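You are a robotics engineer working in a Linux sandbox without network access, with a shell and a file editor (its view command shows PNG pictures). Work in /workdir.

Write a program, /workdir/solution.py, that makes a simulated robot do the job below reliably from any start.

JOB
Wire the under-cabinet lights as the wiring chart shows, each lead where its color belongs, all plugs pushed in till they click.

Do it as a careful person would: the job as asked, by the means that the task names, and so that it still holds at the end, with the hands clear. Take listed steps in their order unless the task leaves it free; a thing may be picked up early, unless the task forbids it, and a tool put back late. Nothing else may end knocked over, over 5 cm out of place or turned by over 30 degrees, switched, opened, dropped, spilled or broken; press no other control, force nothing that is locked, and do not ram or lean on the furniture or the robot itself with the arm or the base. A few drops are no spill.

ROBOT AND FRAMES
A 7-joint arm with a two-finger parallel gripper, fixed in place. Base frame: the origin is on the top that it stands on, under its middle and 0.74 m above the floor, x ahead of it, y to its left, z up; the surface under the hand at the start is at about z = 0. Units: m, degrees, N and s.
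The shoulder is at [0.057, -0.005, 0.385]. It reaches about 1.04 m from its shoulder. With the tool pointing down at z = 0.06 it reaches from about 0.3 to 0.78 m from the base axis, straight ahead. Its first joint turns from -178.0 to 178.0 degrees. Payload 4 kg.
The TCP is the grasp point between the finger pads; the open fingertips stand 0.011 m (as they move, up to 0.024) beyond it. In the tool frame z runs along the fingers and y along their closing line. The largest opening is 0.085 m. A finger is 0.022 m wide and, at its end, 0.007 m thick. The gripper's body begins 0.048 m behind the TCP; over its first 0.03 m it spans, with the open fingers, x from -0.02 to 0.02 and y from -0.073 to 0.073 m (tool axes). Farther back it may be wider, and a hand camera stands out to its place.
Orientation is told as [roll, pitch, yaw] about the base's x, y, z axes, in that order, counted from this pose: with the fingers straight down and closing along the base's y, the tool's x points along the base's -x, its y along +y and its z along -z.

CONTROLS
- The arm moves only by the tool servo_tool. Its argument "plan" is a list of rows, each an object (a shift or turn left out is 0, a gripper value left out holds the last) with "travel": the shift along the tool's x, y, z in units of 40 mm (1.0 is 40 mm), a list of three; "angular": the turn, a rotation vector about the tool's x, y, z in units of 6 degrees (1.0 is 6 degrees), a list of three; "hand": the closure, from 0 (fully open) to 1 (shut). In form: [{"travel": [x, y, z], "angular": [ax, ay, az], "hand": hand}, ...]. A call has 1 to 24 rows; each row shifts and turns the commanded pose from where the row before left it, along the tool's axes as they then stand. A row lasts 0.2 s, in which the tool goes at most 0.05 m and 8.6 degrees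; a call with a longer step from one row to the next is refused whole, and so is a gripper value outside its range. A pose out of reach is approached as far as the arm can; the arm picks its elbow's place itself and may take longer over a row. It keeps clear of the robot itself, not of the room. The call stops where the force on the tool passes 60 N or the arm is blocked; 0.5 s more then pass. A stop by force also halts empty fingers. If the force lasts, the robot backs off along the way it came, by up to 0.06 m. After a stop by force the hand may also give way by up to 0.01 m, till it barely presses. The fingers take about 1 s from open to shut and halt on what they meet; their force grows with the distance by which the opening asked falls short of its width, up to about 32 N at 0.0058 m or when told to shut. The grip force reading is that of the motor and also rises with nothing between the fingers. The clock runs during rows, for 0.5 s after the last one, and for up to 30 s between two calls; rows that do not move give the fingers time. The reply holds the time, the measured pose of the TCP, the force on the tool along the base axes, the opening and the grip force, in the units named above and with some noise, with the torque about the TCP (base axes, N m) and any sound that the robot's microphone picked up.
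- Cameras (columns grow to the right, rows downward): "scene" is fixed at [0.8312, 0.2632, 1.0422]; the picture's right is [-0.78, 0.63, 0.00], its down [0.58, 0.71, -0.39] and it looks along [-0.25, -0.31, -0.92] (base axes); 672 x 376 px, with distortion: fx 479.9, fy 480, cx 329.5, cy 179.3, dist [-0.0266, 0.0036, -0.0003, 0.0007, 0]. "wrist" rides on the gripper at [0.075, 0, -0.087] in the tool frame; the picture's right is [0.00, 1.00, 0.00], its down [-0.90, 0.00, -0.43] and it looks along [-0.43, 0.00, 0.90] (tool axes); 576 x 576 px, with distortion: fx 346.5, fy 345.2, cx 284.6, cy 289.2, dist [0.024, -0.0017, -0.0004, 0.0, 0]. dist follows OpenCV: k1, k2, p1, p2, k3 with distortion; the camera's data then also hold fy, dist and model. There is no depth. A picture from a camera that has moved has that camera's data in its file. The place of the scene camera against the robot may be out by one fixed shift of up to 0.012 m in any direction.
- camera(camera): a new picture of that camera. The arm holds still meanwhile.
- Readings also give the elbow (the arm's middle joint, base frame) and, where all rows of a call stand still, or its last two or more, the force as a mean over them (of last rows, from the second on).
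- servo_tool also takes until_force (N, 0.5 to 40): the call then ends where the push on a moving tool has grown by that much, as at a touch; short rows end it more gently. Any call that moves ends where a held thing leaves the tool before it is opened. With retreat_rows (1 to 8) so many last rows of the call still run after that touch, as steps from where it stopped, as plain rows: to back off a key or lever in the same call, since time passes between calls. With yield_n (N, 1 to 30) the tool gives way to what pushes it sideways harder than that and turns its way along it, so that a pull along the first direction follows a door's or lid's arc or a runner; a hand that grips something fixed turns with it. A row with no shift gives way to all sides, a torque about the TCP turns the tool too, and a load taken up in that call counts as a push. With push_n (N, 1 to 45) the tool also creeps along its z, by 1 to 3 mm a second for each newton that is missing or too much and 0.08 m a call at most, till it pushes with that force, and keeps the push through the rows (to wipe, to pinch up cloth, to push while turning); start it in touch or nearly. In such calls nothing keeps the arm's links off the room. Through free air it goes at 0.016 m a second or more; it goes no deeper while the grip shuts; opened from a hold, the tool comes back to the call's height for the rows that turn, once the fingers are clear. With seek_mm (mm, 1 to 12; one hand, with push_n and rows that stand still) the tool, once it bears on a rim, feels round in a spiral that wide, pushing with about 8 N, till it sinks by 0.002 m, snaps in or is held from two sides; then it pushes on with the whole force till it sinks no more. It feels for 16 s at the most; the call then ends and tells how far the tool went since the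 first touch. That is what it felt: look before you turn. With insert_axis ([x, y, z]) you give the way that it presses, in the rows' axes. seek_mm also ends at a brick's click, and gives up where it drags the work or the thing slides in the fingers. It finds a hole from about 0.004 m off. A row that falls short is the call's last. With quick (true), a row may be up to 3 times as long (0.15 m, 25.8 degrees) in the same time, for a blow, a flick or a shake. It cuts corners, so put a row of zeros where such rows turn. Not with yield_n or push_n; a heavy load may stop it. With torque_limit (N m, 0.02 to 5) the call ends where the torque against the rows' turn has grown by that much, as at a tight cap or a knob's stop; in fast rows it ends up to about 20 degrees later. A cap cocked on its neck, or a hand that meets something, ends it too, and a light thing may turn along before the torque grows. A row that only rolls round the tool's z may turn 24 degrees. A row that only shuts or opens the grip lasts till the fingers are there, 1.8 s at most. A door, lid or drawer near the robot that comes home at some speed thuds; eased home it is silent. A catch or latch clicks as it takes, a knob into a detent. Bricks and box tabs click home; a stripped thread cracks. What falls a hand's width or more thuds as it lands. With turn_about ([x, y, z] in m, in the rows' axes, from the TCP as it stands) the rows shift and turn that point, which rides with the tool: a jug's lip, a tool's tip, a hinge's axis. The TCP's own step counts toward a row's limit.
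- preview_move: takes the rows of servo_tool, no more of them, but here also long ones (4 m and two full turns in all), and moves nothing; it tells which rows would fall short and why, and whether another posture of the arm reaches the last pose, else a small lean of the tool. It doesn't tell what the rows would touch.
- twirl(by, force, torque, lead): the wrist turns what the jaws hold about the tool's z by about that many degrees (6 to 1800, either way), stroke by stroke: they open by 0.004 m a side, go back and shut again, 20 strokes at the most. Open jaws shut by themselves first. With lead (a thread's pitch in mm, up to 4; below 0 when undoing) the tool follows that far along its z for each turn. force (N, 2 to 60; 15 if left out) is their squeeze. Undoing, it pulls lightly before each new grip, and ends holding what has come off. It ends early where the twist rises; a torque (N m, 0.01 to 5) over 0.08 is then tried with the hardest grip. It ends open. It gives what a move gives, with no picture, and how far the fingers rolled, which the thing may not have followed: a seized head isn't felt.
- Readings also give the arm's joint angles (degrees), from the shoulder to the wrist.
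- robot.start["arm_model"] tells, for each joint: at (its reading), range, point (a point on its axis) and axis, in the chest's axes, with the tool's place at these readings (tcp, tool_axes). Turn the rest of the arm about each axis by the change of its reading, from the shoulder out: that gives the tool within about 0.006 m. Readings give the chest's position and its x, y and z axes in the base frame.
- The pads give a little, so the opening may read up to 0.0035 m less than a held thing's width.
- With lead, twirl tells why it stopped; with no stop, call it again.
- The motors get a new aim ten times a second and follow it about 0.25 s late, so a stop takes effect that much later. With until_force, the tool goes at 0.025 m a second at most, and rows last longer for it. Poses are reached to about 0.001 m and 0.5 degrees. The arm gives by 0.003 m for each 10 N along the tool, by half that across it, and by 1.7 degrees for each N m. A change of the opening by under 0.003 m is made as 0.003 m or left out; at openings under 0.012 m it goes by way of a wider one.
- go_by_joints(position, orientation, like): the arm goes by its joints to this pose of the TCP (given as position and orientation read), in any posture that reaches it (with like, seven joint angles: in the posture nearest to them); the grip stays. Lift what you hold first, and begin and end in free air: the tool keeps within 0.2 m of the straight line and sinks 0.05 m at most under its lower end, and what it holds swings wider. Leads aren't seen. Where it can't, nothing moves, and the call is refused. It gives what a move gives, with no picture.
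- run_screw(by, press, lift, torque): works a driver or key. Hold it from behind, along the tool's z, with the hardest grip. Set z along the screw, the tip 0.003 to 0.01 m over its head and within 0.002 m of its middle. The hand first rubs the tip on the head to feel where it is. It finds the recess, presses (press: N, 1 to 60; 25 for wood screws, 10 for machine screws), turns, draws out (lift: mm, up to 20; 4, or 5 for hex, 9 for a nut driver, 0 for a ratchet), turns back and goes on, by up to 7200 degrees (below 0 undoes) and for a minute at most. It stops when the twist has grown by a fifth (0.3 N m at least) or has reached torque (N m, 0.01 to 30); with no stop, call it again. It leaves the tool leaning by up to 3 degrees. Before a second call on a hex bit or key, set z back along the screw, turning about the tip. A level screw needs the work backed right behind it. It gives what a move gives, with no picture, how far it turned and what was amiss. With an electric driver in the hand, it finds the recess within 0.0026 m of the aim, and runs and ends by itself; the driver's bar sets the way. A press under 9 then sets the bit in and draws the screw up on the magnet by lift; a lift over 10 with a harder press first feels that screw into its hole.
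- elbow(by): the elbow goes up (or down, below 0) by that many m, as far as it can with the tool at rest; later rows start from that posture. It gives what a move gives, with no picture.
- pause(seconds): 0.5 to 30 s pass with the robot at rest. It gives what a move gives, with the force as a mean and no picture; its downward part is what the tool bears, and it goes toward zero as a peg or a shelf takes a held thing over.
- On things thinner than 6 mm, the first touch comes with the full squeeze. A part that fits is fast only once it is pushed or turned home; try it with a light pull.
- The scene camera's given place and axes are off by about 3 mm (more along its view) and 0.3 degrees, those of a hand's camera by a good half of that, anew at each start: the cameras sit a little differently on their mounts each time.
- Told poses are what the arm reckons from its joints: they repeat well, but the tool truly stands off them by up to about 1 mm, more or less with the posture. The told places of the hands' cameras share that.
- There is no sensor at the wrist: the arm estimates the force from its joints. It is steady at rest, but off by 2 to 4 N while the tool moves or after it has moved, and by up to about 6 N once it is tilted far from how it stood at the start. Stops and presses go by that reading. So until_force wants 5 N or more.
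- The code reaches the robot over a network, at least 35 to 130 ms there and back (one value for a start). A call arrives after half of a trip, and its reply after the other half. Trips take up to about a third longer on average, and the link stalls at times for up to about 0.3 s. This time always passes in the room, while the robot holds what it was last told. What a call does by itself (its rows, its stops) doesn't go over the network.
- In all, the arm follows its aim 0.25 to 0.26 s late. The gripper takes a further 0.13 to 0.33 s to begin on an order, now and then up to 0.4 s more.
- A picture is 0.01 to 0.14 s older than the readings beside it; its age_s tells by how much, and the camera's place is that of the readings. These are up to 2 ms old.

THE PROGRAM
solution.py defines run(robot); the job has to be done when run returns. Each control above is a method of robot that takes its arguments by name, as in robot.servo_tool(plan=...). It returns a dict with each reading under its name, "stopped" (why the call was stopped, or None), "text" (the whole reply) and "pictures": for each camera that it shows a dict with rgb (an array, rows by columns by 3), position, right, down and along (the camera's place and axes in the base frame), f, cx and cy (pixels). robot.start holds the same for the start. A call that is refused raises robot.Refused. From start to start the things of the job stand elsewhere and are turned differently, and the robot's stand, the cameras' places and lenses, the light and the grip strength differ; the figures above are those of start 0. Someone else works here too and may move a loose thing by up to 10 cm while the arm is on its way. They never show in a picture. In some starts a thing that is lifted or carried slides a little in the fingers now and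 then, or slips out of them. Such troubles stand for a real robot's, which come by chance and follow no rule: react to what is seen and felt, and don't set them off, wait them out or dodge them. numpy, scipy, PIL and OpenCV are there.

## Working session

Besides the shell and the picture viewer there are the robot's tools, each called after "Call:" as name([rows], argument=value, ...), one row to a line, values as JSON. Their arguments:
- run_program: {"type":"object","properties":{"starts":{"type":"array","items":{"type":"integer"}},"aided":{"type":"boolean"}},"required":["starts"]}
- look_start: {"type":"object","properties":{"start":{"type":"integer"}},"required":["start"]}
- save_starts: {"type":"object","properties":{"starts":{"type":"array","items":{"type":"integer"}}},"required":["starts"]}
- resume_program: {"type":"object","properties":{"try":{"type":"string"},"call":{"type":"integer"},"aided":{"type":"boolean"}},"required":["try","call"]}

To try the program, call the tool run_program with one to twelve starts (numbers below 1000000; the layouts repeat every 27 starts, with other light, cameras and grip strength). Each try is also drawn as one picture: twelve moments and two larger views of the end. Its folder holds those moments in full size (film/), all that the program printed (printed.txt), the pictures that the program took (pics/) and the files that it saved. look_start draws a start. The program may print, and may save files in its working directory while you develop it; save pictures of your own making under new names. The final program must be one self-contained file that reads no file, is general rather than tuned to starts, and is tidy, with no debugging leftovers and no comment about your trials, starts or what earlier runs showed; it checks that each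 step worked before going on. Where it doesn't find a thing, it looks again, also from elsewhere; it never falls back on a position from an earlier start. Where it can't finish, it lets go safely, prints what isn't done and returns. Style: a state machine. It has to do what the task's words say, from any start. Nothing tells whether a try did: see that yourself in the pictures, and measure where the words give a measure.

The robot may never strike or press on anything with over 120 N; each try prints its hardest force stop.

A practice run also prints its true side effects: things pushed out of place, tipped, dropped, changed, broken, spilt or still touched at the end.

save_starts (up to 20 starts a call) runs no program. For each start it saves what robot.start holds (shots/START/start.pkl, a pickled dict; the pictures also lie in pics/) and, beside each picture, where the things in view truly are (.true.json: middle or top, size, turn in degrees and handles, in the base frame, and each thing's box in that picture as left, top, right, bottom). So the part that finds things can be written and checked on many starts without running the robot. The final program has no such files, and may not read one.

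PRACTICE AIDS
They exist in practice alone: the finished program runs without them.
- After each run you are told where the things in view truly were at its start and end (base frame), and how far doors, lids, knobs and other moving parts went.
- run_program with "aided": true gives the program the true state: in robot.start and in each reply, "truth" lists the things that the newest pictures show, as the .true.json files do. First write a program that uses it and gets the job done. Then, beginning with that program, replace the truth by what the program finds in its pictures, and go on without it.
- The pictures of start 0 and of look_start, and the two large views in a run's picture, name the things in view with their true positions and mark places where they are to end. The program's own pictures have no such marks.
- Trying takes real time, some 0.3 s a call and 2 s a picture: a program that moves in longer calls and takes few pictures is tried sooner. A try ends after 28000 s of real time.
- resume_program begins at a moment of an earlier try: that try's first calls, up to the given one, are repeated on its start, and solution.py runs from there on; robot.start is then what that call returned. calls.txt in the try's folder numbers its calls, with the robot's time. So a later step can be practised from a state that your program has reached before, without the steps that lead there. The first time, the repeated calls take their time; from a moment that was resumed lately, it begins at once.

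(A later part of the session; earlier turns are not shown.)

```bash
cd /workdir && sed -n 330,740p solution.py
```

```text
        tint = rgb / np.median(shown[table] if table.sum() > 50 else shown, 0)
        light = tint.mean(2)
        chroma = tint / light[..., None] - 1.0
        self.cover = {}
        for colour, due in TINTS.items():
            due = np.float32(due) / np.float32(due).mean() - 1.0
            share = chroma @ due / (due @ due)
            astray = np.linalg.norm(chroma - share[..., None] * due, axis=2) / np.linalg.norm(due)
            low, high = TINT_RANGES[colour]
            self.cover[colour] = np.clip((share - 0.7 * astray - low) / (high - low), 0, 1)
        coloured = cv2.dilate(np.clip(2 * sum(self.cover.values()), 0, 1), np.ones((3, 3)))
        groove = 1.0 - light / cv2.morphologyEx(light, cv2.MORPH_CLOSE, np.ones((7, 7)))
        cool = np.clip((chroma[..., 2] - chroma[..., 0] - 0.07) / 0.22 + 2.0 * groove, 0, 1)
        dark = np.clip((0.95 - cv2.morphologyEx(light, cv2.MORPH_OPEN, np.ones((5, 5)))) / 0.3, 0, 1)
        self.cover["black"] = dark * cool * (1 - coloured)
        self.clutter = np.clip(sum(self.cover.values()), 0, 1)
        seam = 0.9 - light / cv2.morphologyEx(light, cv2.MORPH_CLOSE, np.ones((5, 5)))
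        self.seams = np.clip(seam / 0.12, 0, 1)

    def bulk(self, colour, scale):
        """A colour's cover without its cables, at `scale` pixels to the metre."""
        if colour == "black":
            return self.cover[colour]
        disc = cv2.getStructuringElement(cv2.MORPH_ELLIPSE, (2 * round(0.0028 * scale) + 1,) * 2)
        return cv2.morphologyEx(self.cover[colour] * (1.0 - self.seams), cv2.MORPH_OPEN, disc)

    def read(self, image, points):
        """Like `sample`, but unknown (nan) outside the picture and where the fingers may be."""
        return self.sample(image[:CLEAR_ROWS], points, np.nan)


def nearest_look(looks, point):
    """The look that shows a point best."""
    return min(looks, key=lambda look: np.linalg.norm((point - look.origin)[:2])
               + np.isnan(look.read(look.clutter, point)))


@dataclass
class Plug:
    colour: str
    centre: np.ndarray
    axis: np.ndarray                  # toward the pin
    score: float = 1.0

    @property
    def yaw(self):
        return heading(self.axis)

    @property
    def axes(self):
        side = unit(np.cross(UP, self.axis))
        return np.array([self.axis, side, np.cross(self.axis, side)]).T

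    @property
    def tail(self):
        return self.centre - (BODY_LENGTH / 2 + BOOT_LENGTH) * self.axis

    def place(self, points):
        return self.centre + points @ self.axes.T


def rod(*sections):
    """Points on round sections (place along the axis, radius) of a part of the plug."""
    return np.array([(x, r * np.cos(a), r * np.sin(a))
                     for x, r in sections for a in np.arange(12) * np.pi / 6])


def patch(xs, ys):
    return np.array([(x, y, 0.0) for x in xs for y in ys]) / 1000.0


BODY = np.array([np.multiply(signs, [0.0105, 0.004, 0.004] + 0.0025 * unit(np.array(way, float)))
                 for signs in itertools.product((-1, 1), repeat=3)
                 for way in itertools.product((0, 1), repeat=3) if any(way)])
BOOT = rod((-BODY_LENGTH / 2, 0.0042), (-BODY_LENGTH / 2 - BOOT_LENGTH, 0.003))
PIN = rod((BODY_LENGTH / 2, 0.0033), (BODY_LENGTH / 2 + 0.015, 0.0033))
CORD = rod((-BODY_LENGTH / 2 - BOOT_LENGTH + 0.002, 0.004), (-BODY_LENGTH / 2 - BOOT_LENGTH - 0.012, 0.009))
# A plug from above: patches round its centre, and how much its colour there speaks for it.
PLUG_SIGNS = (
    (patch(range(-10, 11, 4), (-4.5, 0, 4.5)), 1.0),
    (patch(range(-10, 11, 4), (-11, 11)), -0.7),
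    (patch((17, 20), (-5, 5)), -0.3),
    (patch((27, 30, 33), (-2, 0, 2)), -0.3),
    (patch((-16, -20, -24, -28), (-1, 1)), 0.4),
    (patch((-19, -23), (-8, 8)), -0.3),
)
LEAST_SCORE, PLAIN_SCORE = 0.85, 1.15     # sums of these signs: for a possible plug, for a plain one


def table_grid(board, step, z):
    u, n = np.meshgrid(np.arange(*WORK_U, step), np.arange(*WORK_N, step))
    return board.to_base(np.dstack([u, n, np.full(u.shape, z)]))


def find_plugs(look, board, colour):
    """The plugs of one colour in a picture, taken to lie on the table."""
    grid = table_grid(board, 0.002, 0.008)
    thick = cv2.blur(np.nan_to_num(look.read(look.cover[colour], grid)), (5, 5))
    u, n, _ = np.moveaxis(board.to_local(grid), -1, 0)
    thick[(n < BOARD_N[1]) & (u > BOARD_U[0]) & (u < BOARD_U[1])] = 0.0
    spots = grid[thick > 0.68][:6000]
    yaws = np.arange(0.0, 360.0, 7.5)
    scores = np.zeros((len(spots), len(yaws)))
    for index, yaw in enumerate(yaws if len(spots) else ()):
        for points, weight in PLUG_SIGNS:
            seen = look.read(look.cover[colour], spots[:, None] + points @ turn("z", yaw).T)
            scores[:, index] += weight * np.nan_to_num(seen, nan=float(weight < 0)).mean(1)
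    plugs = []
    while scores.size and scores.max() > LEAST_SCORE:
        spot, index = np.unravel_index(scores.argmax(), scores.shape)
        plugs.append(Plug(colour, spots[spot], direction(yaws[index]), scores.max()))
        along, across, _ = ((spots - spots[spot]) @ plugs[-1].axes).T
        scores[(np.abs(along) < 0.026) & (np.abs(across) < 0.010)] = 0.0
    return plugs


def outside(pixels, corners):
    """How far pixels lie outside the convex outline round the corners."""
    hull = corners[cv2.convexHull(corners.astype(np.float32), returnPoints=False)[:, 0]]
    edges = np.roll(hull, -1, 0) - hull
    normals = unit(np.c_[edges[:, 1], -edges[:, 0]])
    return (pixels @ normals.T - (hull * normals).sum(1)).max(1)


def silhouette(look, plug, pixels):
    return np.minimum(*(outside(pixels, look.project(plug.place(part))) for part in (BODY, BOOT)))


def fit_plug(looks, plug, spread, table=None):
    """Fits a plug's outline to the pictures.  Its score is how well they then agree.

    `spread` is how far it may be from where it is taken to be: along, across and
    up, then in yaw and in pitch.  Given the `table`'s height, it rests on the table.
    """
    axes, spread = plug.axes, np.array(spread)

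    def moved(x):
        shift, (yaw, pitch) = x[:3] * spread[:3], x[3:5] * spread[3:]
        centre, axis = plug.centre + axes @ shift, axes @ direction(yaw, pitch)
        if table is not None:
            centre[2] = table - (BODY @ Plug(plug.colour, centre, axis).axes[2]).min()
        return Plug(plug.colour, centre, axis)

    def misses(x):
        return np.concatenate([
            weight * (np.clip(0.5 - (silhouette(look, moved(x), pixels) - x[5]) / blur, 0, 1) - seen)
            for look, pixels, seen, weight, blur in bands])

    x = np.zeros(6)
    for band, softness in ((0.007, 0.006), (0.004, 0.002), (0.003, 0.0)):
        bands, now = [], moved(x)
        for look in looks:
            scale = look.focal[0] / np.linalg.norm(now.centre - look.origin)
            reach = np.arange(-int(0.032 * scale), int(0.032 * scale) + 1)
            square = np.dstack(np.meshgrid(reach, reach)).reshape(-1, 2)
            pixels = np.round(look.project(now.centre)) + square
            keep = pixels[:, 1] < CLEAR_ROWS
            keep &= ((pixels >= 0) & (pixels < look.rgb.shape[1::-1])).all(1)
            keep &= np.abs(silhouette(look, now, pixels)) < band * scale
            for part in (PIN, CORD):
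                keep &= outside(pixels, look.project(now.place(part))) > 0
            columns, rows = pixels[keep].astype(int).T
            seen = look.bulk(plug.colour, scale)[rows, columns]
            weight = 1.0 - np.clip(look.clutter[rows, columns] - seen, 0, 1) * (plug.colour != "black")
            bands.append((look, pixels[keep], seen, weight, max(3.0, softness * scale)))
        if min(len(b[1]) for b in bands) < 50:
            return Plug(plug.colour, plug.centre, plug.axis, 0.0)
        x = least_squares(lambda x: np.r_[misses(x), x], x, loss="soft_l1", f_scale=0.4,
                          diff_step=1e-3, max_nfev=15, ftol=1e-4).x
    fitted = moved(x)
    fitted.score = 1.0 - 2.0 * np.abs(misses(x)).mean() - 0.2 * max(0.0, abs(x[5]) - 2.0)
    return fitted


def locate_plug(looks, board, expected):
    """A loose plug's pose from two close looks, or None if it is not where it was expected.

    It is taken to rest on the table unless it plainly lies higher.
    """
    normals, offsets, axes = [], [], []
    for look in looks:
        near = [plug for plug in find_plugs(look, board, expected.colour)
                if np.linalg.norm(plug.centre - expected.centre) < 0.025
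                and abs(plug.axis @ expected.axis) > 0.8]
        seen = min(near, key=lambda plug: np.linalg.norm(plug.centre - expected.centre), default=expected)
        sight = unit(seen.centre - look.origin)
        normals.append(np.eye(3) - np.outer(sight, sight))
        offsets.append(normals[-1] @ look.origin)
        axes.append(seen.axis)
    centre = np.linalg.solve(sum(normals), sum(offsets))
    centre[2] = np.clip(centre[2], board.z + BODY_WIDTH / 2, SOCKET_Z)
    axis = unit(sum([axis for axis in axes if axis @ expected.axis > 0] or axes))
    plug = fit_plug(looks, Plug(expected.colour, centre, axis), (0.006, 0.006, 0.006, 15.0, 8.0))
    if plug.place(BODY)[:, 2].min() < board.z + 0.002:
        pitch_spread = 4.0
        if plug.colour == "black":        # its shadow hides its pitch
            plug.axis, pitch_spread = direction(plug.yaw), 0.1
        plug = fit_plug(looks, plug, (0.003, 0.003, 0.001, 8.0, pitch_spread), board.z)
    return plug if plug.score > 0.62 else None


def protrusion(look, plug):
    """How far a plug stands back from where it should be, seen from above; None if it is not there."""
    backs = np.arange(-3.0, 30.0, 0.5)
    strips = plug.place(patch(-backs, np.arange(-10.0, 10.5, 0.5))).reshape(len(backs), -1, 3) + 0.003 * UP
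    widths = 0.0205 * np.nan_to_num(look.read(look.cover[plug.colour], strips)).mean(1)
    body = np.median(widths[backs < 8.0])
    if body < 0.0095:
        return None
    shoulder = 8.0 + 0.5 * np.clip((widths[backs > 8.0] / body - 0.7) / 0.2, 0, 1).sum()
    return shoulder / 1000.0 - BODY_LENGTH / 2


class Trace:
    """The smooth ways along which a cable of the plug's colour may run on from it."""

    STEP = 0.005
    BENDS = np.array([-28.0, -18.0, -10.0, -4.0, 0.0, 4.0, 10.0, 18.0, 28.0])

    def __init__(self, blank, start, yaw):
        points, yaws, costs = np.array([start[:2]]), np.array([yaw]), np.zeros(1)
        self.steps = []
        for _ in range(int(1.15 * CABLE_LENGTH / self.STEP)):
            parents = np.repeat(np.arange(len(yaws)), len(self.BENDS))
            yaws = (yaws[:, None] + self.BENDS).ravel()
            points = points[parents] + self.STEP * np.c_[np.cos(np.radians(yaws)), np.sin(np.radians(yaws))]
            costs = (costs[:, None] + (self.BENDS / 16.0) ** 2).ravel() + 2.0 * blank(points)
            order = np.argsort(costs)
            cells = np.c_[points / 0.0012, yaws % 360.0 / 4.0][order].astype(np.int64)
            firsts = np.unique(cells @ [1 << 40, 1 << 20, 1], return_index=True)[1]
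            keep = order[np.sort(firsts)[:2500]]
            points, yaws, costs = points[keep], yaws[keep], costs[keep]
            self.steps.append((points, yaws, costs, parents[keep]))

    def course(self, step, index):
        course = []
        for points, _, _, parents in self.steps[step::-1]:
            course.append(np.r_[points[index], CABLE_WIDTH / 2])
            index = parents[index]
        return np.array(course[::-1])

    def open_ended(self):
        """The cost and the course of the best way, wherever it ends."""
        step = int(0.85 * CABLE_LENGTH / self.STEP)
        return self.steps[step][2][0], self.course(step, 0)

    def reaching(self, end, yaw):
        """The cost and the course of the best way that arrives at `end` heading along `yaw`."""
        best = []
        for step in range(len(self.steps) // 2, len(self.steps)):
            points, yaws, costs, _ = self.steps[step]
            total = (costs + np.sum((points - end[:2]) ** 2, 1) / 0.004 ** 2
                     + (wrap(yaws - yaw) / 25.0) ** 2
                     + (((step + 1) * self.STEP - CABLE_LENGTH) / 0.008) ** 2)
            best.append((total.min(), step, total.argmin()))
        cost, step, index = min(best)
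        return cost, self.course(step, index)


def pairings(ends):
    """Every way of joining some of the ends in pairs."""
    if len(ends) < 2:
        yield ()
        return
    yield from pairings(ends[1:])
    for other in ends[1:]:
        for rest in pairings([end for end in ends[1:] if end != other]):
            yield ((ends[0], other),) + rest


@dataclass
class End:
    """A loose plug, the course of its cable from it on, and the socket that its lead hangs from."""
    plug: Plug
    course: np.ndarray
    anchor: str = None
    sure: bool = True
    room: np.ndarray = None           # a map of the distance to the other leads

    @property
    def bend(self):
        """How far the cable turns in all on its way to the plug."""
        steps = np.vstack([-np.diff(self.course, axis=0)[::-1], self.plug.axis])
        return float(wrap(np.diff(np.degrees(np.arctan2(steps[:, 1], steps[:, 0])))).sum())


class Survey:
    """What some pictures from above show of the leads.  `seated` holds the plugs in their sockets."""

    UNPAIRED = 75.0                       # the cost of an end whose partner is not seen

    def __init__(self, looks, board, seated):
        self.looks, self.board, self.seated = looks, board, seated
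        grid = table_grid(board, 0.001, 0.003)
        self.covers = {colour: self.merged(grid, colour) for colour in PIN_LENGTHS}
        clutter = np.clip(sum(self.covers.values()), 0, 1)
        inks = {colour: cv2.GaussianBlur(np.maximum(cover, 0.6 * clutter), (0, 0), 1.0)
                for colour, cover in self.covers.items()}
        self.blanks = {colour: np.clip(1.0 - ink / 0.85, 0, 1) for colour, ink in inks.items()}

    def merged(self, grid, colour):
        return np.max([np.nan_to_num(look.read(look.cover[colour], grid)) for look in self.looks], 0)

    def cells(self, points):
        u, n, _ = np.moveaxis(self.board.to_local(points), -1, 0)
        return np.array([n - WORK_N[0], u - WORK_U[0]]) / 0.001

    def apparent(self, point):
        """Where on the table a point seems to be."""
        look = nearest_look(self.looks, point)
        return look.on_level(look.project(point), self.board.z + 0.003)[0]

    def shows_seated(self, look, plug):
        """Whether what was taken for a loose plug is one that sits in its socket."""
        span = 0.024 if abs(plug.axis @ self.board.out) > 0.8 else 0.014
        return any(np.linalg.norm(plug.centre - look.on_level(look.project(seated.centre), 0.008)[0]) < span
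                   for seated in self.seated.values() if seated.colour == plug.colour)

    def loose_plugs(self, colour):
        """The likeliest plugs of a colour, no more of them than there can be."""
        seen = [(0.5 * np.linalg.norm((plug.centre - look.origin)[:2]) - plug.score, plug, look)
                for look in self.looks for plug in find_plugs(look, self.board, colour)
                if not self.shows_seated(look, plug)]
        plugs = []
        for _, found, look in sorted(seen, key=lambda option: option[0]):
            plug = fit_plug([look], found, (0.004, 0.004, 0.0002, 15.0, 0.5))
            whole = np.isfinite(look.read(look.clutter, plug.place(patch((-24, 22), (0,))))).all()
            known = any(np.linalg.norm(plug.centre - other.centre) < 0.011 for other in plugs)
            if whole and not known and plug.score > 0.5:
                plugs.append(Plug(colour, plug.centre, plug.axis, found.score))
        count = sum(socket not in self.seated for link in CHART if link[0] == colour for socket in link[1:])
        return sorted(plugs, key=lambda plug: -plug.score)[:count]

    def trace(self, plug):
        """Follows a plug's cable; another lead that hides it counts for little."""
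        def blank(points):
            cells = self.cells(np.c_[points, np.zeros(len(points))])
            return ndimage.map_coordinates(self.blanks[plug.colour], cells, order=1, cval=1.0)

        return Trace(blank, self.apparent(plug.tail), plug.yaw + 180.0)

    def ends(self, colour, anchors=(), spot=None):
        """The loose ends of one colour, paired with each other and with the `anchors`.

        `spot` is where an anchor's loose end was laid down, if that is known.
        """
        plugs = [self.seated[socket] for socket in anchors] + self.loose_plugs(colour)
        traces = [self.trace(plug) for plug in plugs]
        indices = list(range(len(plugs)))
        costs, courses = {}, {}
        for i, j in itertools.combinations(indices, 2):
            cost, courses[i, j] = traces[i].reaching(self.apparent(plugs[j].tail), plugs[j].yaw)
            if i < len(anchors) and spot is not None:
                cost += min(25.0, (np.linalg.norm(plugs[j].centre - spot) / 0.015) ** 2)
            costs[i, j] = cost + 1e3 * (j < len(anchors)) - 2 * self.UNPAIRED
        ranked = sorted((sum(costs[pair] for pair in pairs), pairs) for pairs in pairings(indices))
        least, pairs = ranked[0]
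        ends = []
        for i, j in pairs:
            if i < len(anchors):
                rival = next(total for total, others in ranked if (i, j) not in others)
                ends.append(End(plugs[j], courses[i, j][::-1], anchors[i], rival > least + 12.0))
            else:
                ends += [End(plugs[j], courses[i, j][::-1]), End(plugs[i], courses[i, j])]
        for i in set(indices[len(anchors):]).difference(*pairs):
            cost, course = traces[i].open_ended()
            if cost < self.UNPAIRED or plugs[i].score > PLAIN_SCORE:
                ends.append(End(plugs[i], course, None, False))
        return ends

    def fence(self):
        """Points on the board, the seated plugs and the finished loops."""
        points = [self.board.to_base([[0.0, BOARD_N[0], 0.0]])]
        points += [plug.place(patch(range(-60, 1, 10), (0,))) for plug in self.seated.values()]
        for _, first, second in CHART:
            if first in self.seated and second in self.seated:
                trace, goal = self.trace(self.seated[first]), self.seated[second]
                points.append(trace.reaching(self.apparent(goal.tail), goal.yaw)[1])
        return KDTree(np.vstack(points)[:, :2])

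    def fenced(self, points):
        """Whether points lie so close to what is plugged in that fingers there would strain it."""
        return self.fence.query(points[..., :2])[0] < 0.02

    def room(self, end, points):
        """How far points lie from all leads but this one."""
        if end.room is None:
            own = self.covers[end.plug.colour].copy()
            lines = [(end.plug.place(patch((-20, 12), (0,))), 24), (end.course, 9)]
            lines.append((end.course[-1] + np.outer((0, 3.5), end.course[-1] - end.course[-3]), 26))
            for line, width in lines:
                cv2.polylines(own, [self.cells(line)[::-1].T.astype(np.int32)], False, 0, width)
            taken = own + sum(cover for colour, cover in self.covers.items() if colour != end.plug.colour)
            end.room = 0.001 * cv2.distanceTransform(np.uint8(taken < 0.6), cv2.DIST_L2, 3)
        return ndimage.map_coordinates(end.room, self.cells(points), order=1)

# ---------------------------------------------------------------- the arm

def attitude(yaw, lean=0.0, roll=0.0):
    """Tool axes with the camera behind a pin that heads along `yaw`.

    `lean` tips the fingers toward the pin's heading, `roll` turns them about it.
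    """
    return turn("z", yaw) @ turn("x", roll) @ turn("y", -lean) @ DOWNWARD


def swing_and_twist(axes):
    """Splits tool axes into a tilt from straight down and a turn about the vertical."""
    normal = np.cross(-UP, axes[:, 2])
    size = np.linalg.norm(normal)
```

```bash
cd /workdir && sed -n 740,1140p solution.py
```

```text
    size = np.linalg.norm(normal)
    swing = normal / max(size, 1e-9) * np.arctan2(size, -axes[2, 2])
    return swing, heading(-(Rotation.from_rotvec(-swing).as_matrix() @ axes)[:, 0])


class Blocked(Exception):
    """A move did not get where it was meant to."""


class Arm:
    """Moves the tool.  A pose is a position and a matrix whose columns are the tool's axes."""

    def __init__(self, robot):
        self.robot = robot
        self.reading = robot.start
        model = robot.start["arm_model"]
        first, second = model["point"][:2]
        self.shoulder = np.add(robot.start["chest position"], [first[0], first[1], second[2]])
        joints = np.array([model["point"][index] for index in (1, 3, 5)] + [model["tcp"]])
        self.upper_arm, self.forearm, self.hand_length = np.linalg.norm(np.diff(joints, axis=0), axis=1)
        self.aim = self.pose              # the pose that the tool was last sent to
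        self.heard = ""

    @property
    def pose(self):
        axes = Rotation.from_euler("xyz", self.reading["orientation"], degrees=True).as_matrix()
        return np.array(self.reading["position"], float), axes @ DOWNWARD

    @property
    def opening(self):
        return self.reading["opening"]

    @property
    def winding(self):
        last_joint = self.reading["joint angles"][6]
        return last_joint + wrap(self.winding_at(*self.aim) - last_joint)

    def wrist(self, position, axes):
        return position - self.hand_length * axes[:, 2] - self.shoulder

    def shortfall(self, position, axes):
        """How far the wrist lies beyond its reach (above 0) or inside it (below 0)."""
        distance = np.linalg.norm(self.wrist(position, axes))
        return distance - np.clip(distance, *WRIST_REACH)

    def strain(self, points):
        """How far points on the table lie outside the ring where an upright hand works at ease."""
        distance = np.linalg.norm(points + (self.hand_length + FINGER_REACH) * UP - self.shoulder, axis=-1)
        return np.abs(distance - np.clip(distance, WRIST_REACH[0] + 0.03, WRIST_REACH[1] - 0.03))

    def winding_at(self, position, axes):
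        """The last joint's angle that a pose needs with the elbow upright."""
        return wrap(swing_and_twist(axes)[1] - heading(self.wrist(position, axes)) - 180.0)

    def posture(self, position, axes):
        """About the joint angles for a pose with the elbow upright."""
        wrist, a, b = self.wrist(position, axes), self.upper_arm, self.forearm
        bend = np.degrees(np.arccos(np.clip((wrist @ wrist - a * a - b * b) / (2 * a * b), -1, 1)))
        tilt = np.degrees(np.arccos(unit(wrist)[2])) - heading([a, 0, 0] + b * direction(bend))
        return [heading(wrist), tilt, 0.0, bend, 0.0, 180.0 - tilt - bend, self.winding_at(position, axes)]

    def within_reach(self, position, axes, pivot):
        """The pose tilted about `pivot` just enough for the wrist to get there."""
        for _ in range(60):
            miss = self.shortfall(position, axes)
            if abs(miss) < 1e-4:
                break
            hinge = unit(np.cross(self.wrist(position, axes), UP))
            tilt = Rotation.from_rotvec(hinge * np.clip(miss / 0.4, -0.03, 0.03)).as_matrix()
            position, axes = pivot + tilt @ (position - pivot), tilt @ axes
        return position, axes

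    def course(self, start, goal, sweep, step):
        """Poses along a straight line, over which the last joint turns by about `sweep`."""
        (p0, a0), (p1, a1) = start, goal
        (s0, t0), (s1, t1) = swing_and_twist(a0), swing_and_twist(a1)
        sweep += wrap(heading(self.wrist(p1, a1)) - heading(self.wrist(p0, a0)))
        twist = sweep + wrap(t1 - t0 - sweep)
        angle = np.hypot(twist, np.degrees(np.linalg.norm(s1 - s0)))
        count = int(np.ceil(max(np.linalg.norm(p1 - p0) / step, angle / 7.0, 1.0)))
        return [(p0 + share * (p1 - p0),
                 Rotation.from_rotvec(s0 + share * (s1 - s0)).as_matrix() @ attitude(t0 + share * twist))
                for share in np.arange(1, count + 1) / count]

    def rows(self, poses):
        rows, (position, axes) = [], self.aim
        for goal, goal_axes in poses:
            spin = Rotation.from_matrix(axes.T @ goal_axes).as_rotvec()
            parts = int(np.ceil(max(np.degrees(np.linalg.norm(spin)) / 8.4, 1.0)))
            shift = (goal - position) / parts
            for _ in range(parts):
                rows.append({"travel": (axes.T @ shift / 0.04).tolist(),
                             "angular": (np.degrees(spin) / parts / 6.0).tolist()})
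                axes = axes @ Rotation.from_rotvec(spin / parts).as_matrix()
            position = goal
        return rows

    def note(self, reading):
        self.reading = reading
        self.heard += str(reading.get("heard", ""))

    def servo(self, rows, **options):
        self.note(self.robot.servo_tool(plan=rows, **options))
        if self.reading["stopped"]:
            self.aim = self.pose
        return self.reading["stopped"]

    def follow(self, path, opening=None, **options):
        rows = self.rows(path) + [dict(STILL)]
        if opening is not None:
            rows[0]["hand"] = 1.0 - opening / FULL_OPENING
        for chunk in np.array_split(rows, -(-len(rows) // 24)):
            if self.servo(list(chunk), **options):
                raise Blocked(self.reading["stopped"])
        self.aim = path[-1]

    def miss(self, goal):
        """How far the tool is from a pose, a degree counting as two millimetres."""
        position, axes = self.pose
        angle = np.degrees(Rotation.from_matrix(axes.T @ goal[1]).magnitude())
        return max(np.linalg.norm(position - goal[0]), 0.002 * angle)

    def move(self, *poses, winding=None, step=0.035, **options):
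        """Goes through the poses, tilting where reach needs it; raises Blocked if it ends elsewhere.

        The last joint ends near `winding` (if not given, near where it is).
        """
        path, start, wound = [], self.aim, self.winding
        for pose in poses:
            near = wound if winding is None or np.allclose(pose[1], start[1]) else winding
            sweep = near + wrap(self.winding_at(*pose) - near) - wound
            path += [self.within_reach(p, a, p) for p, a in self.course(start, pose, sweep, step)]
            start, wound = pose, wound + sweep
        self.follow(path, **options)
        for _ in range(2):
            if self.miss(path[-1]) > 0.002:
                self.aim = self.pose
                self.follow(self.course(self.aim, path[-1], 0.0, 0.005))
        if self.miss(path[-1]) > 0.008:
            self.aim = self.pose
            raise Blocked("the arm fell short")

    def shift(self, offset, **options):
        self.move((self.aim[0] + offset, self.aim[1]), **options)

    def feel(self, offset, force):
        """Shifts slowly until the push has grown by `force`, then eases off.  Tells whether it touched."""
        position, axes = self.aim
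        step = max(0.002, np.linalg.norm(offset) / 20)
        path = self.course(self.aim, (position + offset, axes), 0.0, step)
        if self.servo(self.rows(path), until_force=force):
            return True
        self.aim = path[-1]
        held_back = (self.aim[0] - self.pose[0]) @ unit(offset)
        if held_back > 0.003:
            self.follow([(self.aim[0] - held_back * unit(offset), axes)])
        return held_back > 0.003

    def grip(self, opening):
        self.servo([{"hand": 1.0 - opening / FULL_OPENING}])

    def picture(self, camera="wrist"):
        return self.robot.camera(camera=camera)["pictures"][camera]

    def viewpoint(self, target, distance, yaw, slant, off_axis=20.0):
        """The pose from which the camera sees `target`, `slant` off the vertical."""
        axes = attitude(yaw, slant + off_axis - CAMERA_TILT)
        sight = direction(yaw, slant - 90.0)
        return self.within_reach(target - distance * sight - axes @ CAMERA_SEAT, axes, target)

    def swing(self, position, axes):
        """Goes to a pose in free air by the joints, which also sets the elbow upright."""
        orientation = Rotation.from_matrix(axes @ DOWNWARD).as_euler("xyz", degrees=True)
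        like = [float(angle) for angle in self.posture(position, axes)]
        try:
            self.note(self.robot.go_by_joints(position=position.tolist(), orientation=orientation.tolist(),
                                              like=like))
        except self.robot.Refused:
            self.move((position, axes), winding=self.winding_at(position, axes))
            return
        self.aim = self.pose
        if self.reading["stopped"]:
            raise Blocked(self.reading["stopped"])

    def travel(self, pose, opening=None):
        """Goes to a pose with an empty hand; far ways lead through free air above the board."""
        (start, start_axes), (goal, axes) = self.aim, pose
        angle = np.degrees(Rotation.from_matrix(start_axes.T @ axes).magnitude())
        if np.linalg.norm((goal - start)[:2]) > 0.2 or angle > 34.0:
            if start[2] < FREE_Z - 0.01:
                self.shift(UP * (FREE_Z - start[2]))
            above = np.r_[goal[:2], max(goal[2], FREE_Z)]
            self.swing(*self.within_reach(above, axes, above))
            if goal[2] >= FREE_Z and opening is None:
                return
        start, start_axes = self.aim
        poses = [pose]
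        if np.linalg.norm((goal - start)[:2]) > 0.02:
            if start[2] < LOW_Z:
                poses.insert(0, (np.r_[start[:2], LOW_Z], start_axes))
            if goal[2] < LOW_Z:
                poses.insert(-1, (np.r_[goal[:2], LOW_Z], axes))
        self.move(*poses, opening=opening)

# ---------------------------------------------------------------- grasps and tows

@dataclass
class Hold:
    """How a plug sits in the fingers: its centre in tool axes, and the lean that levels it."""
    centre: np.ndarray
    lean: float

    @staticmethod
    def of(plug, pose):
        position, axes = pose
        axis = plug.axis @ axes
        return Hold((plug.centre - position) @ axes * [1, 0, 1], heading([-axis[0], axis[2]]))

    @property
    def depth(self):
        """How far the fingertips reach past the plug's centre."""
        return FINGER_REACH - self.centre[2]

    def plug(self, colour, pose):
        position, axes = pose
        return Plug(colour, position + axes @ self.centre, axes @ direction(180.0, self.lean))

    def pose(self, centre, yaw, roll=0.0):
        axes = attitude(yaw, self.lean, roll)
        return centre - axes @ self.centre, axes


@dataclass
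class Grasp:
    """Where the fingers come down, and how far open.  Shut fingers press instead of gripping."""
    pose: tuple
    opening: float
    cost: float


@functools.cache
def hand_points(opening):
    """Points on the outline of both fingers, in tool axes."""
    points = []
    for back in np.arange(0.0, FINGER_PROFILE[-1, 0], 0.004):
        width, thickness = (np.interp(back, FINGER_PROFILE[:, 0], FINGER_PROFILE[:, k]) for k in (1, 2))
        points += [(x, side * (opening / 2 + y), FINGER_REACH - back) for side in (-1, 1)
                   for x in (-width, 0.0, width) for y in (0.0, thickness / 2, thickness)]
    return np.array(points)


def board_gap(board, pose, opening):
    """How far the fingers stay from the board and its units."""
    points = board.to_local(pose[0] + hand_points(opening) @ pose[1].T)[:, None]
    return np.maximum(SOLIDS[:, 0::2] - points, points - SOLIDS[:, 1::2]).max(2).min()


def lowest(pose, opening):
    return pose[0][2] + (hand_points(opening) @ pose[1][2]).min()


def crowding(looks, board, pose, inner, opening, levels):
    """The share of the fingers' room that leads take up in all looks, at the worst of some heights."""
    position, axes = pose
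    room = position + np.array([(x, side * y, FINGER_REACH) for x in np.linspace(-0.012, 0.012, 9)
                                for y in np.arange(inner, opening / 2 + 0.0085, 0.0015)
                                for side in (-1, 1)]) @ axes.T
    worst = 0.0
    for level in levels:
        points = room + axes[:, 2] * (board.z + level - room[:, 2:]) / axes[2, 2]
        taken = np.fmin.reduce([look.read(look.clutter, points) for look in looks])
        worst = max(worst, np.mean(taken > 0.6))
    return worst


def home_plug(board, socket, colour):
    return Plug(colour, board.socket(socket) + BODY_LENGTH / 2 * board.out, -board.out)


def seating_pose(arm, board, socket, hold):
    """The tool's pose with the held plug home in a socket, and its cost; none fits if that is infinite.

    The hand rolls about the pin where the wrist would be out of reach or cramped.
    """
    home = board.socket(socket) + BODY_LENGTH / 2 * board.out
    poses = [(roll, hold.pose(home, board.inward_yaw, roll)) for roll in range(-35, 36, 5)]
    options = [((roll / 25) ** 2 + (max(0.0, 0.33 - np.linalg.norm(arm.wrist(*pose))) / 0.05) ** 2, pose)
               for roll, pose in poses]
    for cost, (position, axes) in sorted(options, key=lambda option: option[0]):
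        if (all(arm.shortfall(position + n * board.out, axes) == 0 for n in (0.0, 0.03))
                and board_gap(board, (position, axes), RELEASE_OPENING) > 0.001):
            return (position, axes), cost
    return hold.pose(home, board.inward_yaw), np.inf


def plan_grasp(arm, board, looks, plug, sockets):
    """The best way to take a plug so that it can go into any of the sockets, or None."""
    rise = np.degrees(np.arcsin(plug.axis[2]))
    options = sorted(
        ((lean / 22) ** 2 + (roll / 12) ** 2 + 0.8 * (floor > 0.002) + 0.4 * (opening < 0.025),
         lean, roll, floor, opening)
        for lean in (0, 7, -7, 14, -14, 21) for roll in (0, 8, -8)
        for floor in (0.0015, 0.0048) for opening in (0.025, 0.019))
    best = None
    for cost, lean, roll, floor, opening in options:
        if best and cost >= best.cost:
            break
        axes = attitude(plug.yaw, lean + rise, roll)
        position = plug.centre - axes @ [-0.0015, 0.0, FINGER_REACH - 0.006]
        position += axes[:, 2] * max(0.0, board.z + floor - lowest((position, axes), opening)) / axes[2, 2]
        pose, hold = (position, axes), Hold.of(plug, (position, axes))
        if (hold.depth < 0.0005 or board_gap(board, pose, opening) < 0.001
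                or abs(arm.winding_at(*pose)) > 176.0
                or any(arm.shortfall(position + z * UP, axes) for z in (0.0, 0.02))):
            continue
        levels = (0.003,) * (floor < 0.004) + (0.012, 0.022, 0.032) * (len(looks) > 1)
        crowd = crowding(looks, board, pose, BODY_WIDTH / 2 + 0.0035, opening, levels)
        cost += 20.0 * crowd + max((seating_pose(arm, board, s, hold)[1] for s in sockets), default=0.0)
        if crowd < 0.08 and cost < (best.cost if best else np.inf):
            best = Grasp(pose, opening, cost)
    return best


def plan_cable_grasp(arm, survey, end):
    """The best place to pinch a plug's cable or, close to the board, to press on it; or None."""
    board, course, options = survey.board, end.course, []
    for index in range(4, min(len(course) - 8, 42)):
        point = course[index]
        yaw = heading(course[index - 2] - course[index + 2])
        ways = [(yaw, PINCH_OPENING, point), (yaw + 180.0, PINCH_OPENING, point)]
        ways += [(board.inward_yaw, 0.0, point + n * board.out) for n in (0.0, 0.004, 0.007)]
        for yaw, opening, tips in ways:
            axes = attitude(yaw)
            position, axes = arm.within_reach(tips - FINGER_REACH * axes[:, 2], axes, tips)
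            tilt = np.degrees(np.arccos(min(1.0, -axes[2, 2])))
            floor = board.z + (0.0 if opening else CABLE_WIDTH)
            position = position + UP * (floor - lowest((position, axes), opening))
            if tilt > (10.0 if opening else 4.0) or board_gap(board, (position, axes), opening) < 0.001:
                continue
            under = tips + patch(range(-12, 13, 4), range(-15, 16, 3) if opening else (-7, 0, 7)) @ axes.T
            cost = (0.05 * index + 0.05 * tilt + abs(arm.winding_at(position, axes)) / 600
                    + 8.0 * np.mean(survey.room(end, under) < 0.002) + 3.0 * survey.fenced(tips)
                    + (0.0 if opening else 0.7 + 60.0 * np.linalg.norm(tips - point)))
            options.append(Grasp((position, axes), opening, cost))
    return min(options, key=lambda grasp: grasp.cost, default=None)


def start_winding(arm, board, socket, centre, sweep):
    """The last joint's angle at a plug from which turning it by `sweep` brings it to its socket."""
    home = board.socket(socket)
    swing = wrap(heading(home - arm.shoulder) - heading(centre - arm.shoulder))
    return arm.winding_at(home, attitude(board.inward_yaw)) - sweep + swing


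def loop_sweep(anchor, socket, bend):
    """The turn of a lead's second plug that makes an open loop of a cable that bends by `bend`."""
    return np.copysign(180.0, SOCKETS[socket] - SOCKETS[anchor]) - bend


def in_loop(board, link, points):
    """Whether any of the points lies where the loop of a line of the chart comes to rest."""
    u, n, _ = board.to_local(points).T
    return bool(((u > SOCKETS[link[1]] - 0.02) & (u < SOCKETS[link[2]] + 0.02) & (n < 0.16)).any())


def plan_lift(arm, board, covered):
    """Waypoints that lift a held plug until its lead hangs free.

    A lead that is `covered` by a loop is first drawn outward, the way that the loop opens.
    """
    position = arm.aim[0]
    top = np.r_[position[:2], HANGING_Z]
    for distance in (0.18, 0.14, 0.10) if covered else ():
        goal = top + distance * board.out
        if np.linalg.norm(goal - arm.shoulder) < 0.88 and np.linalg.norm(goal[:2]) > 0.28:
            return [position + distance * (0.85 * board.out + 0.6 * UP), goal]
    return [top + board.out * max(0.0, 0.06 - board.to_local(position)[1])]


def plan_lay(arm, survey, end, sockets):
    """Where to lay a lead's far plug: the socket to begin with, the way's slant from it and the spot."""
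    board, options = survey.board, []
    for (first, second), slant in itertools.product((sockets, sockets[::-1]), range(-58, 59, 2)):
        way = turn("z", slant) @ board.out
        spot = board.to_base([SOCKETS[first], 0.0, BODY_WIDTH / 2]) + 0.33 * way
        sweep = loop_sweep(first, second, 1.4 * slant)
        room = survey.room(end, spot + np.outer((-0.025, 0.0, 0.02), way)).min()
        cost = (((abs(sweep) - 135.0) / 50.0) ** 2 + (max(0.0, 0.07 - room) / 0.03) ** 2
                + 40.0 * arm.strain(spot)
                + 0.05 * max(0.0, abs(start_winding(arm, board, second, spot, sweep)) - 140.0)
                + 100.0 * max(0.0, abs(board.to_local(spot)[0] - 0.02) - 0.38))
        options.append((cost, first, slant, spot))
    return min(options, key=lambda option: option[0])[1:]


def plan_shift(arm, survey, end, pivot=None):
    """The shift that brings a plug to a free spot in easy reach.

    With a `pivot`, the plug is towed over the table by that point of its cable.
    """
    board, plug = survey.board, end.plug
```

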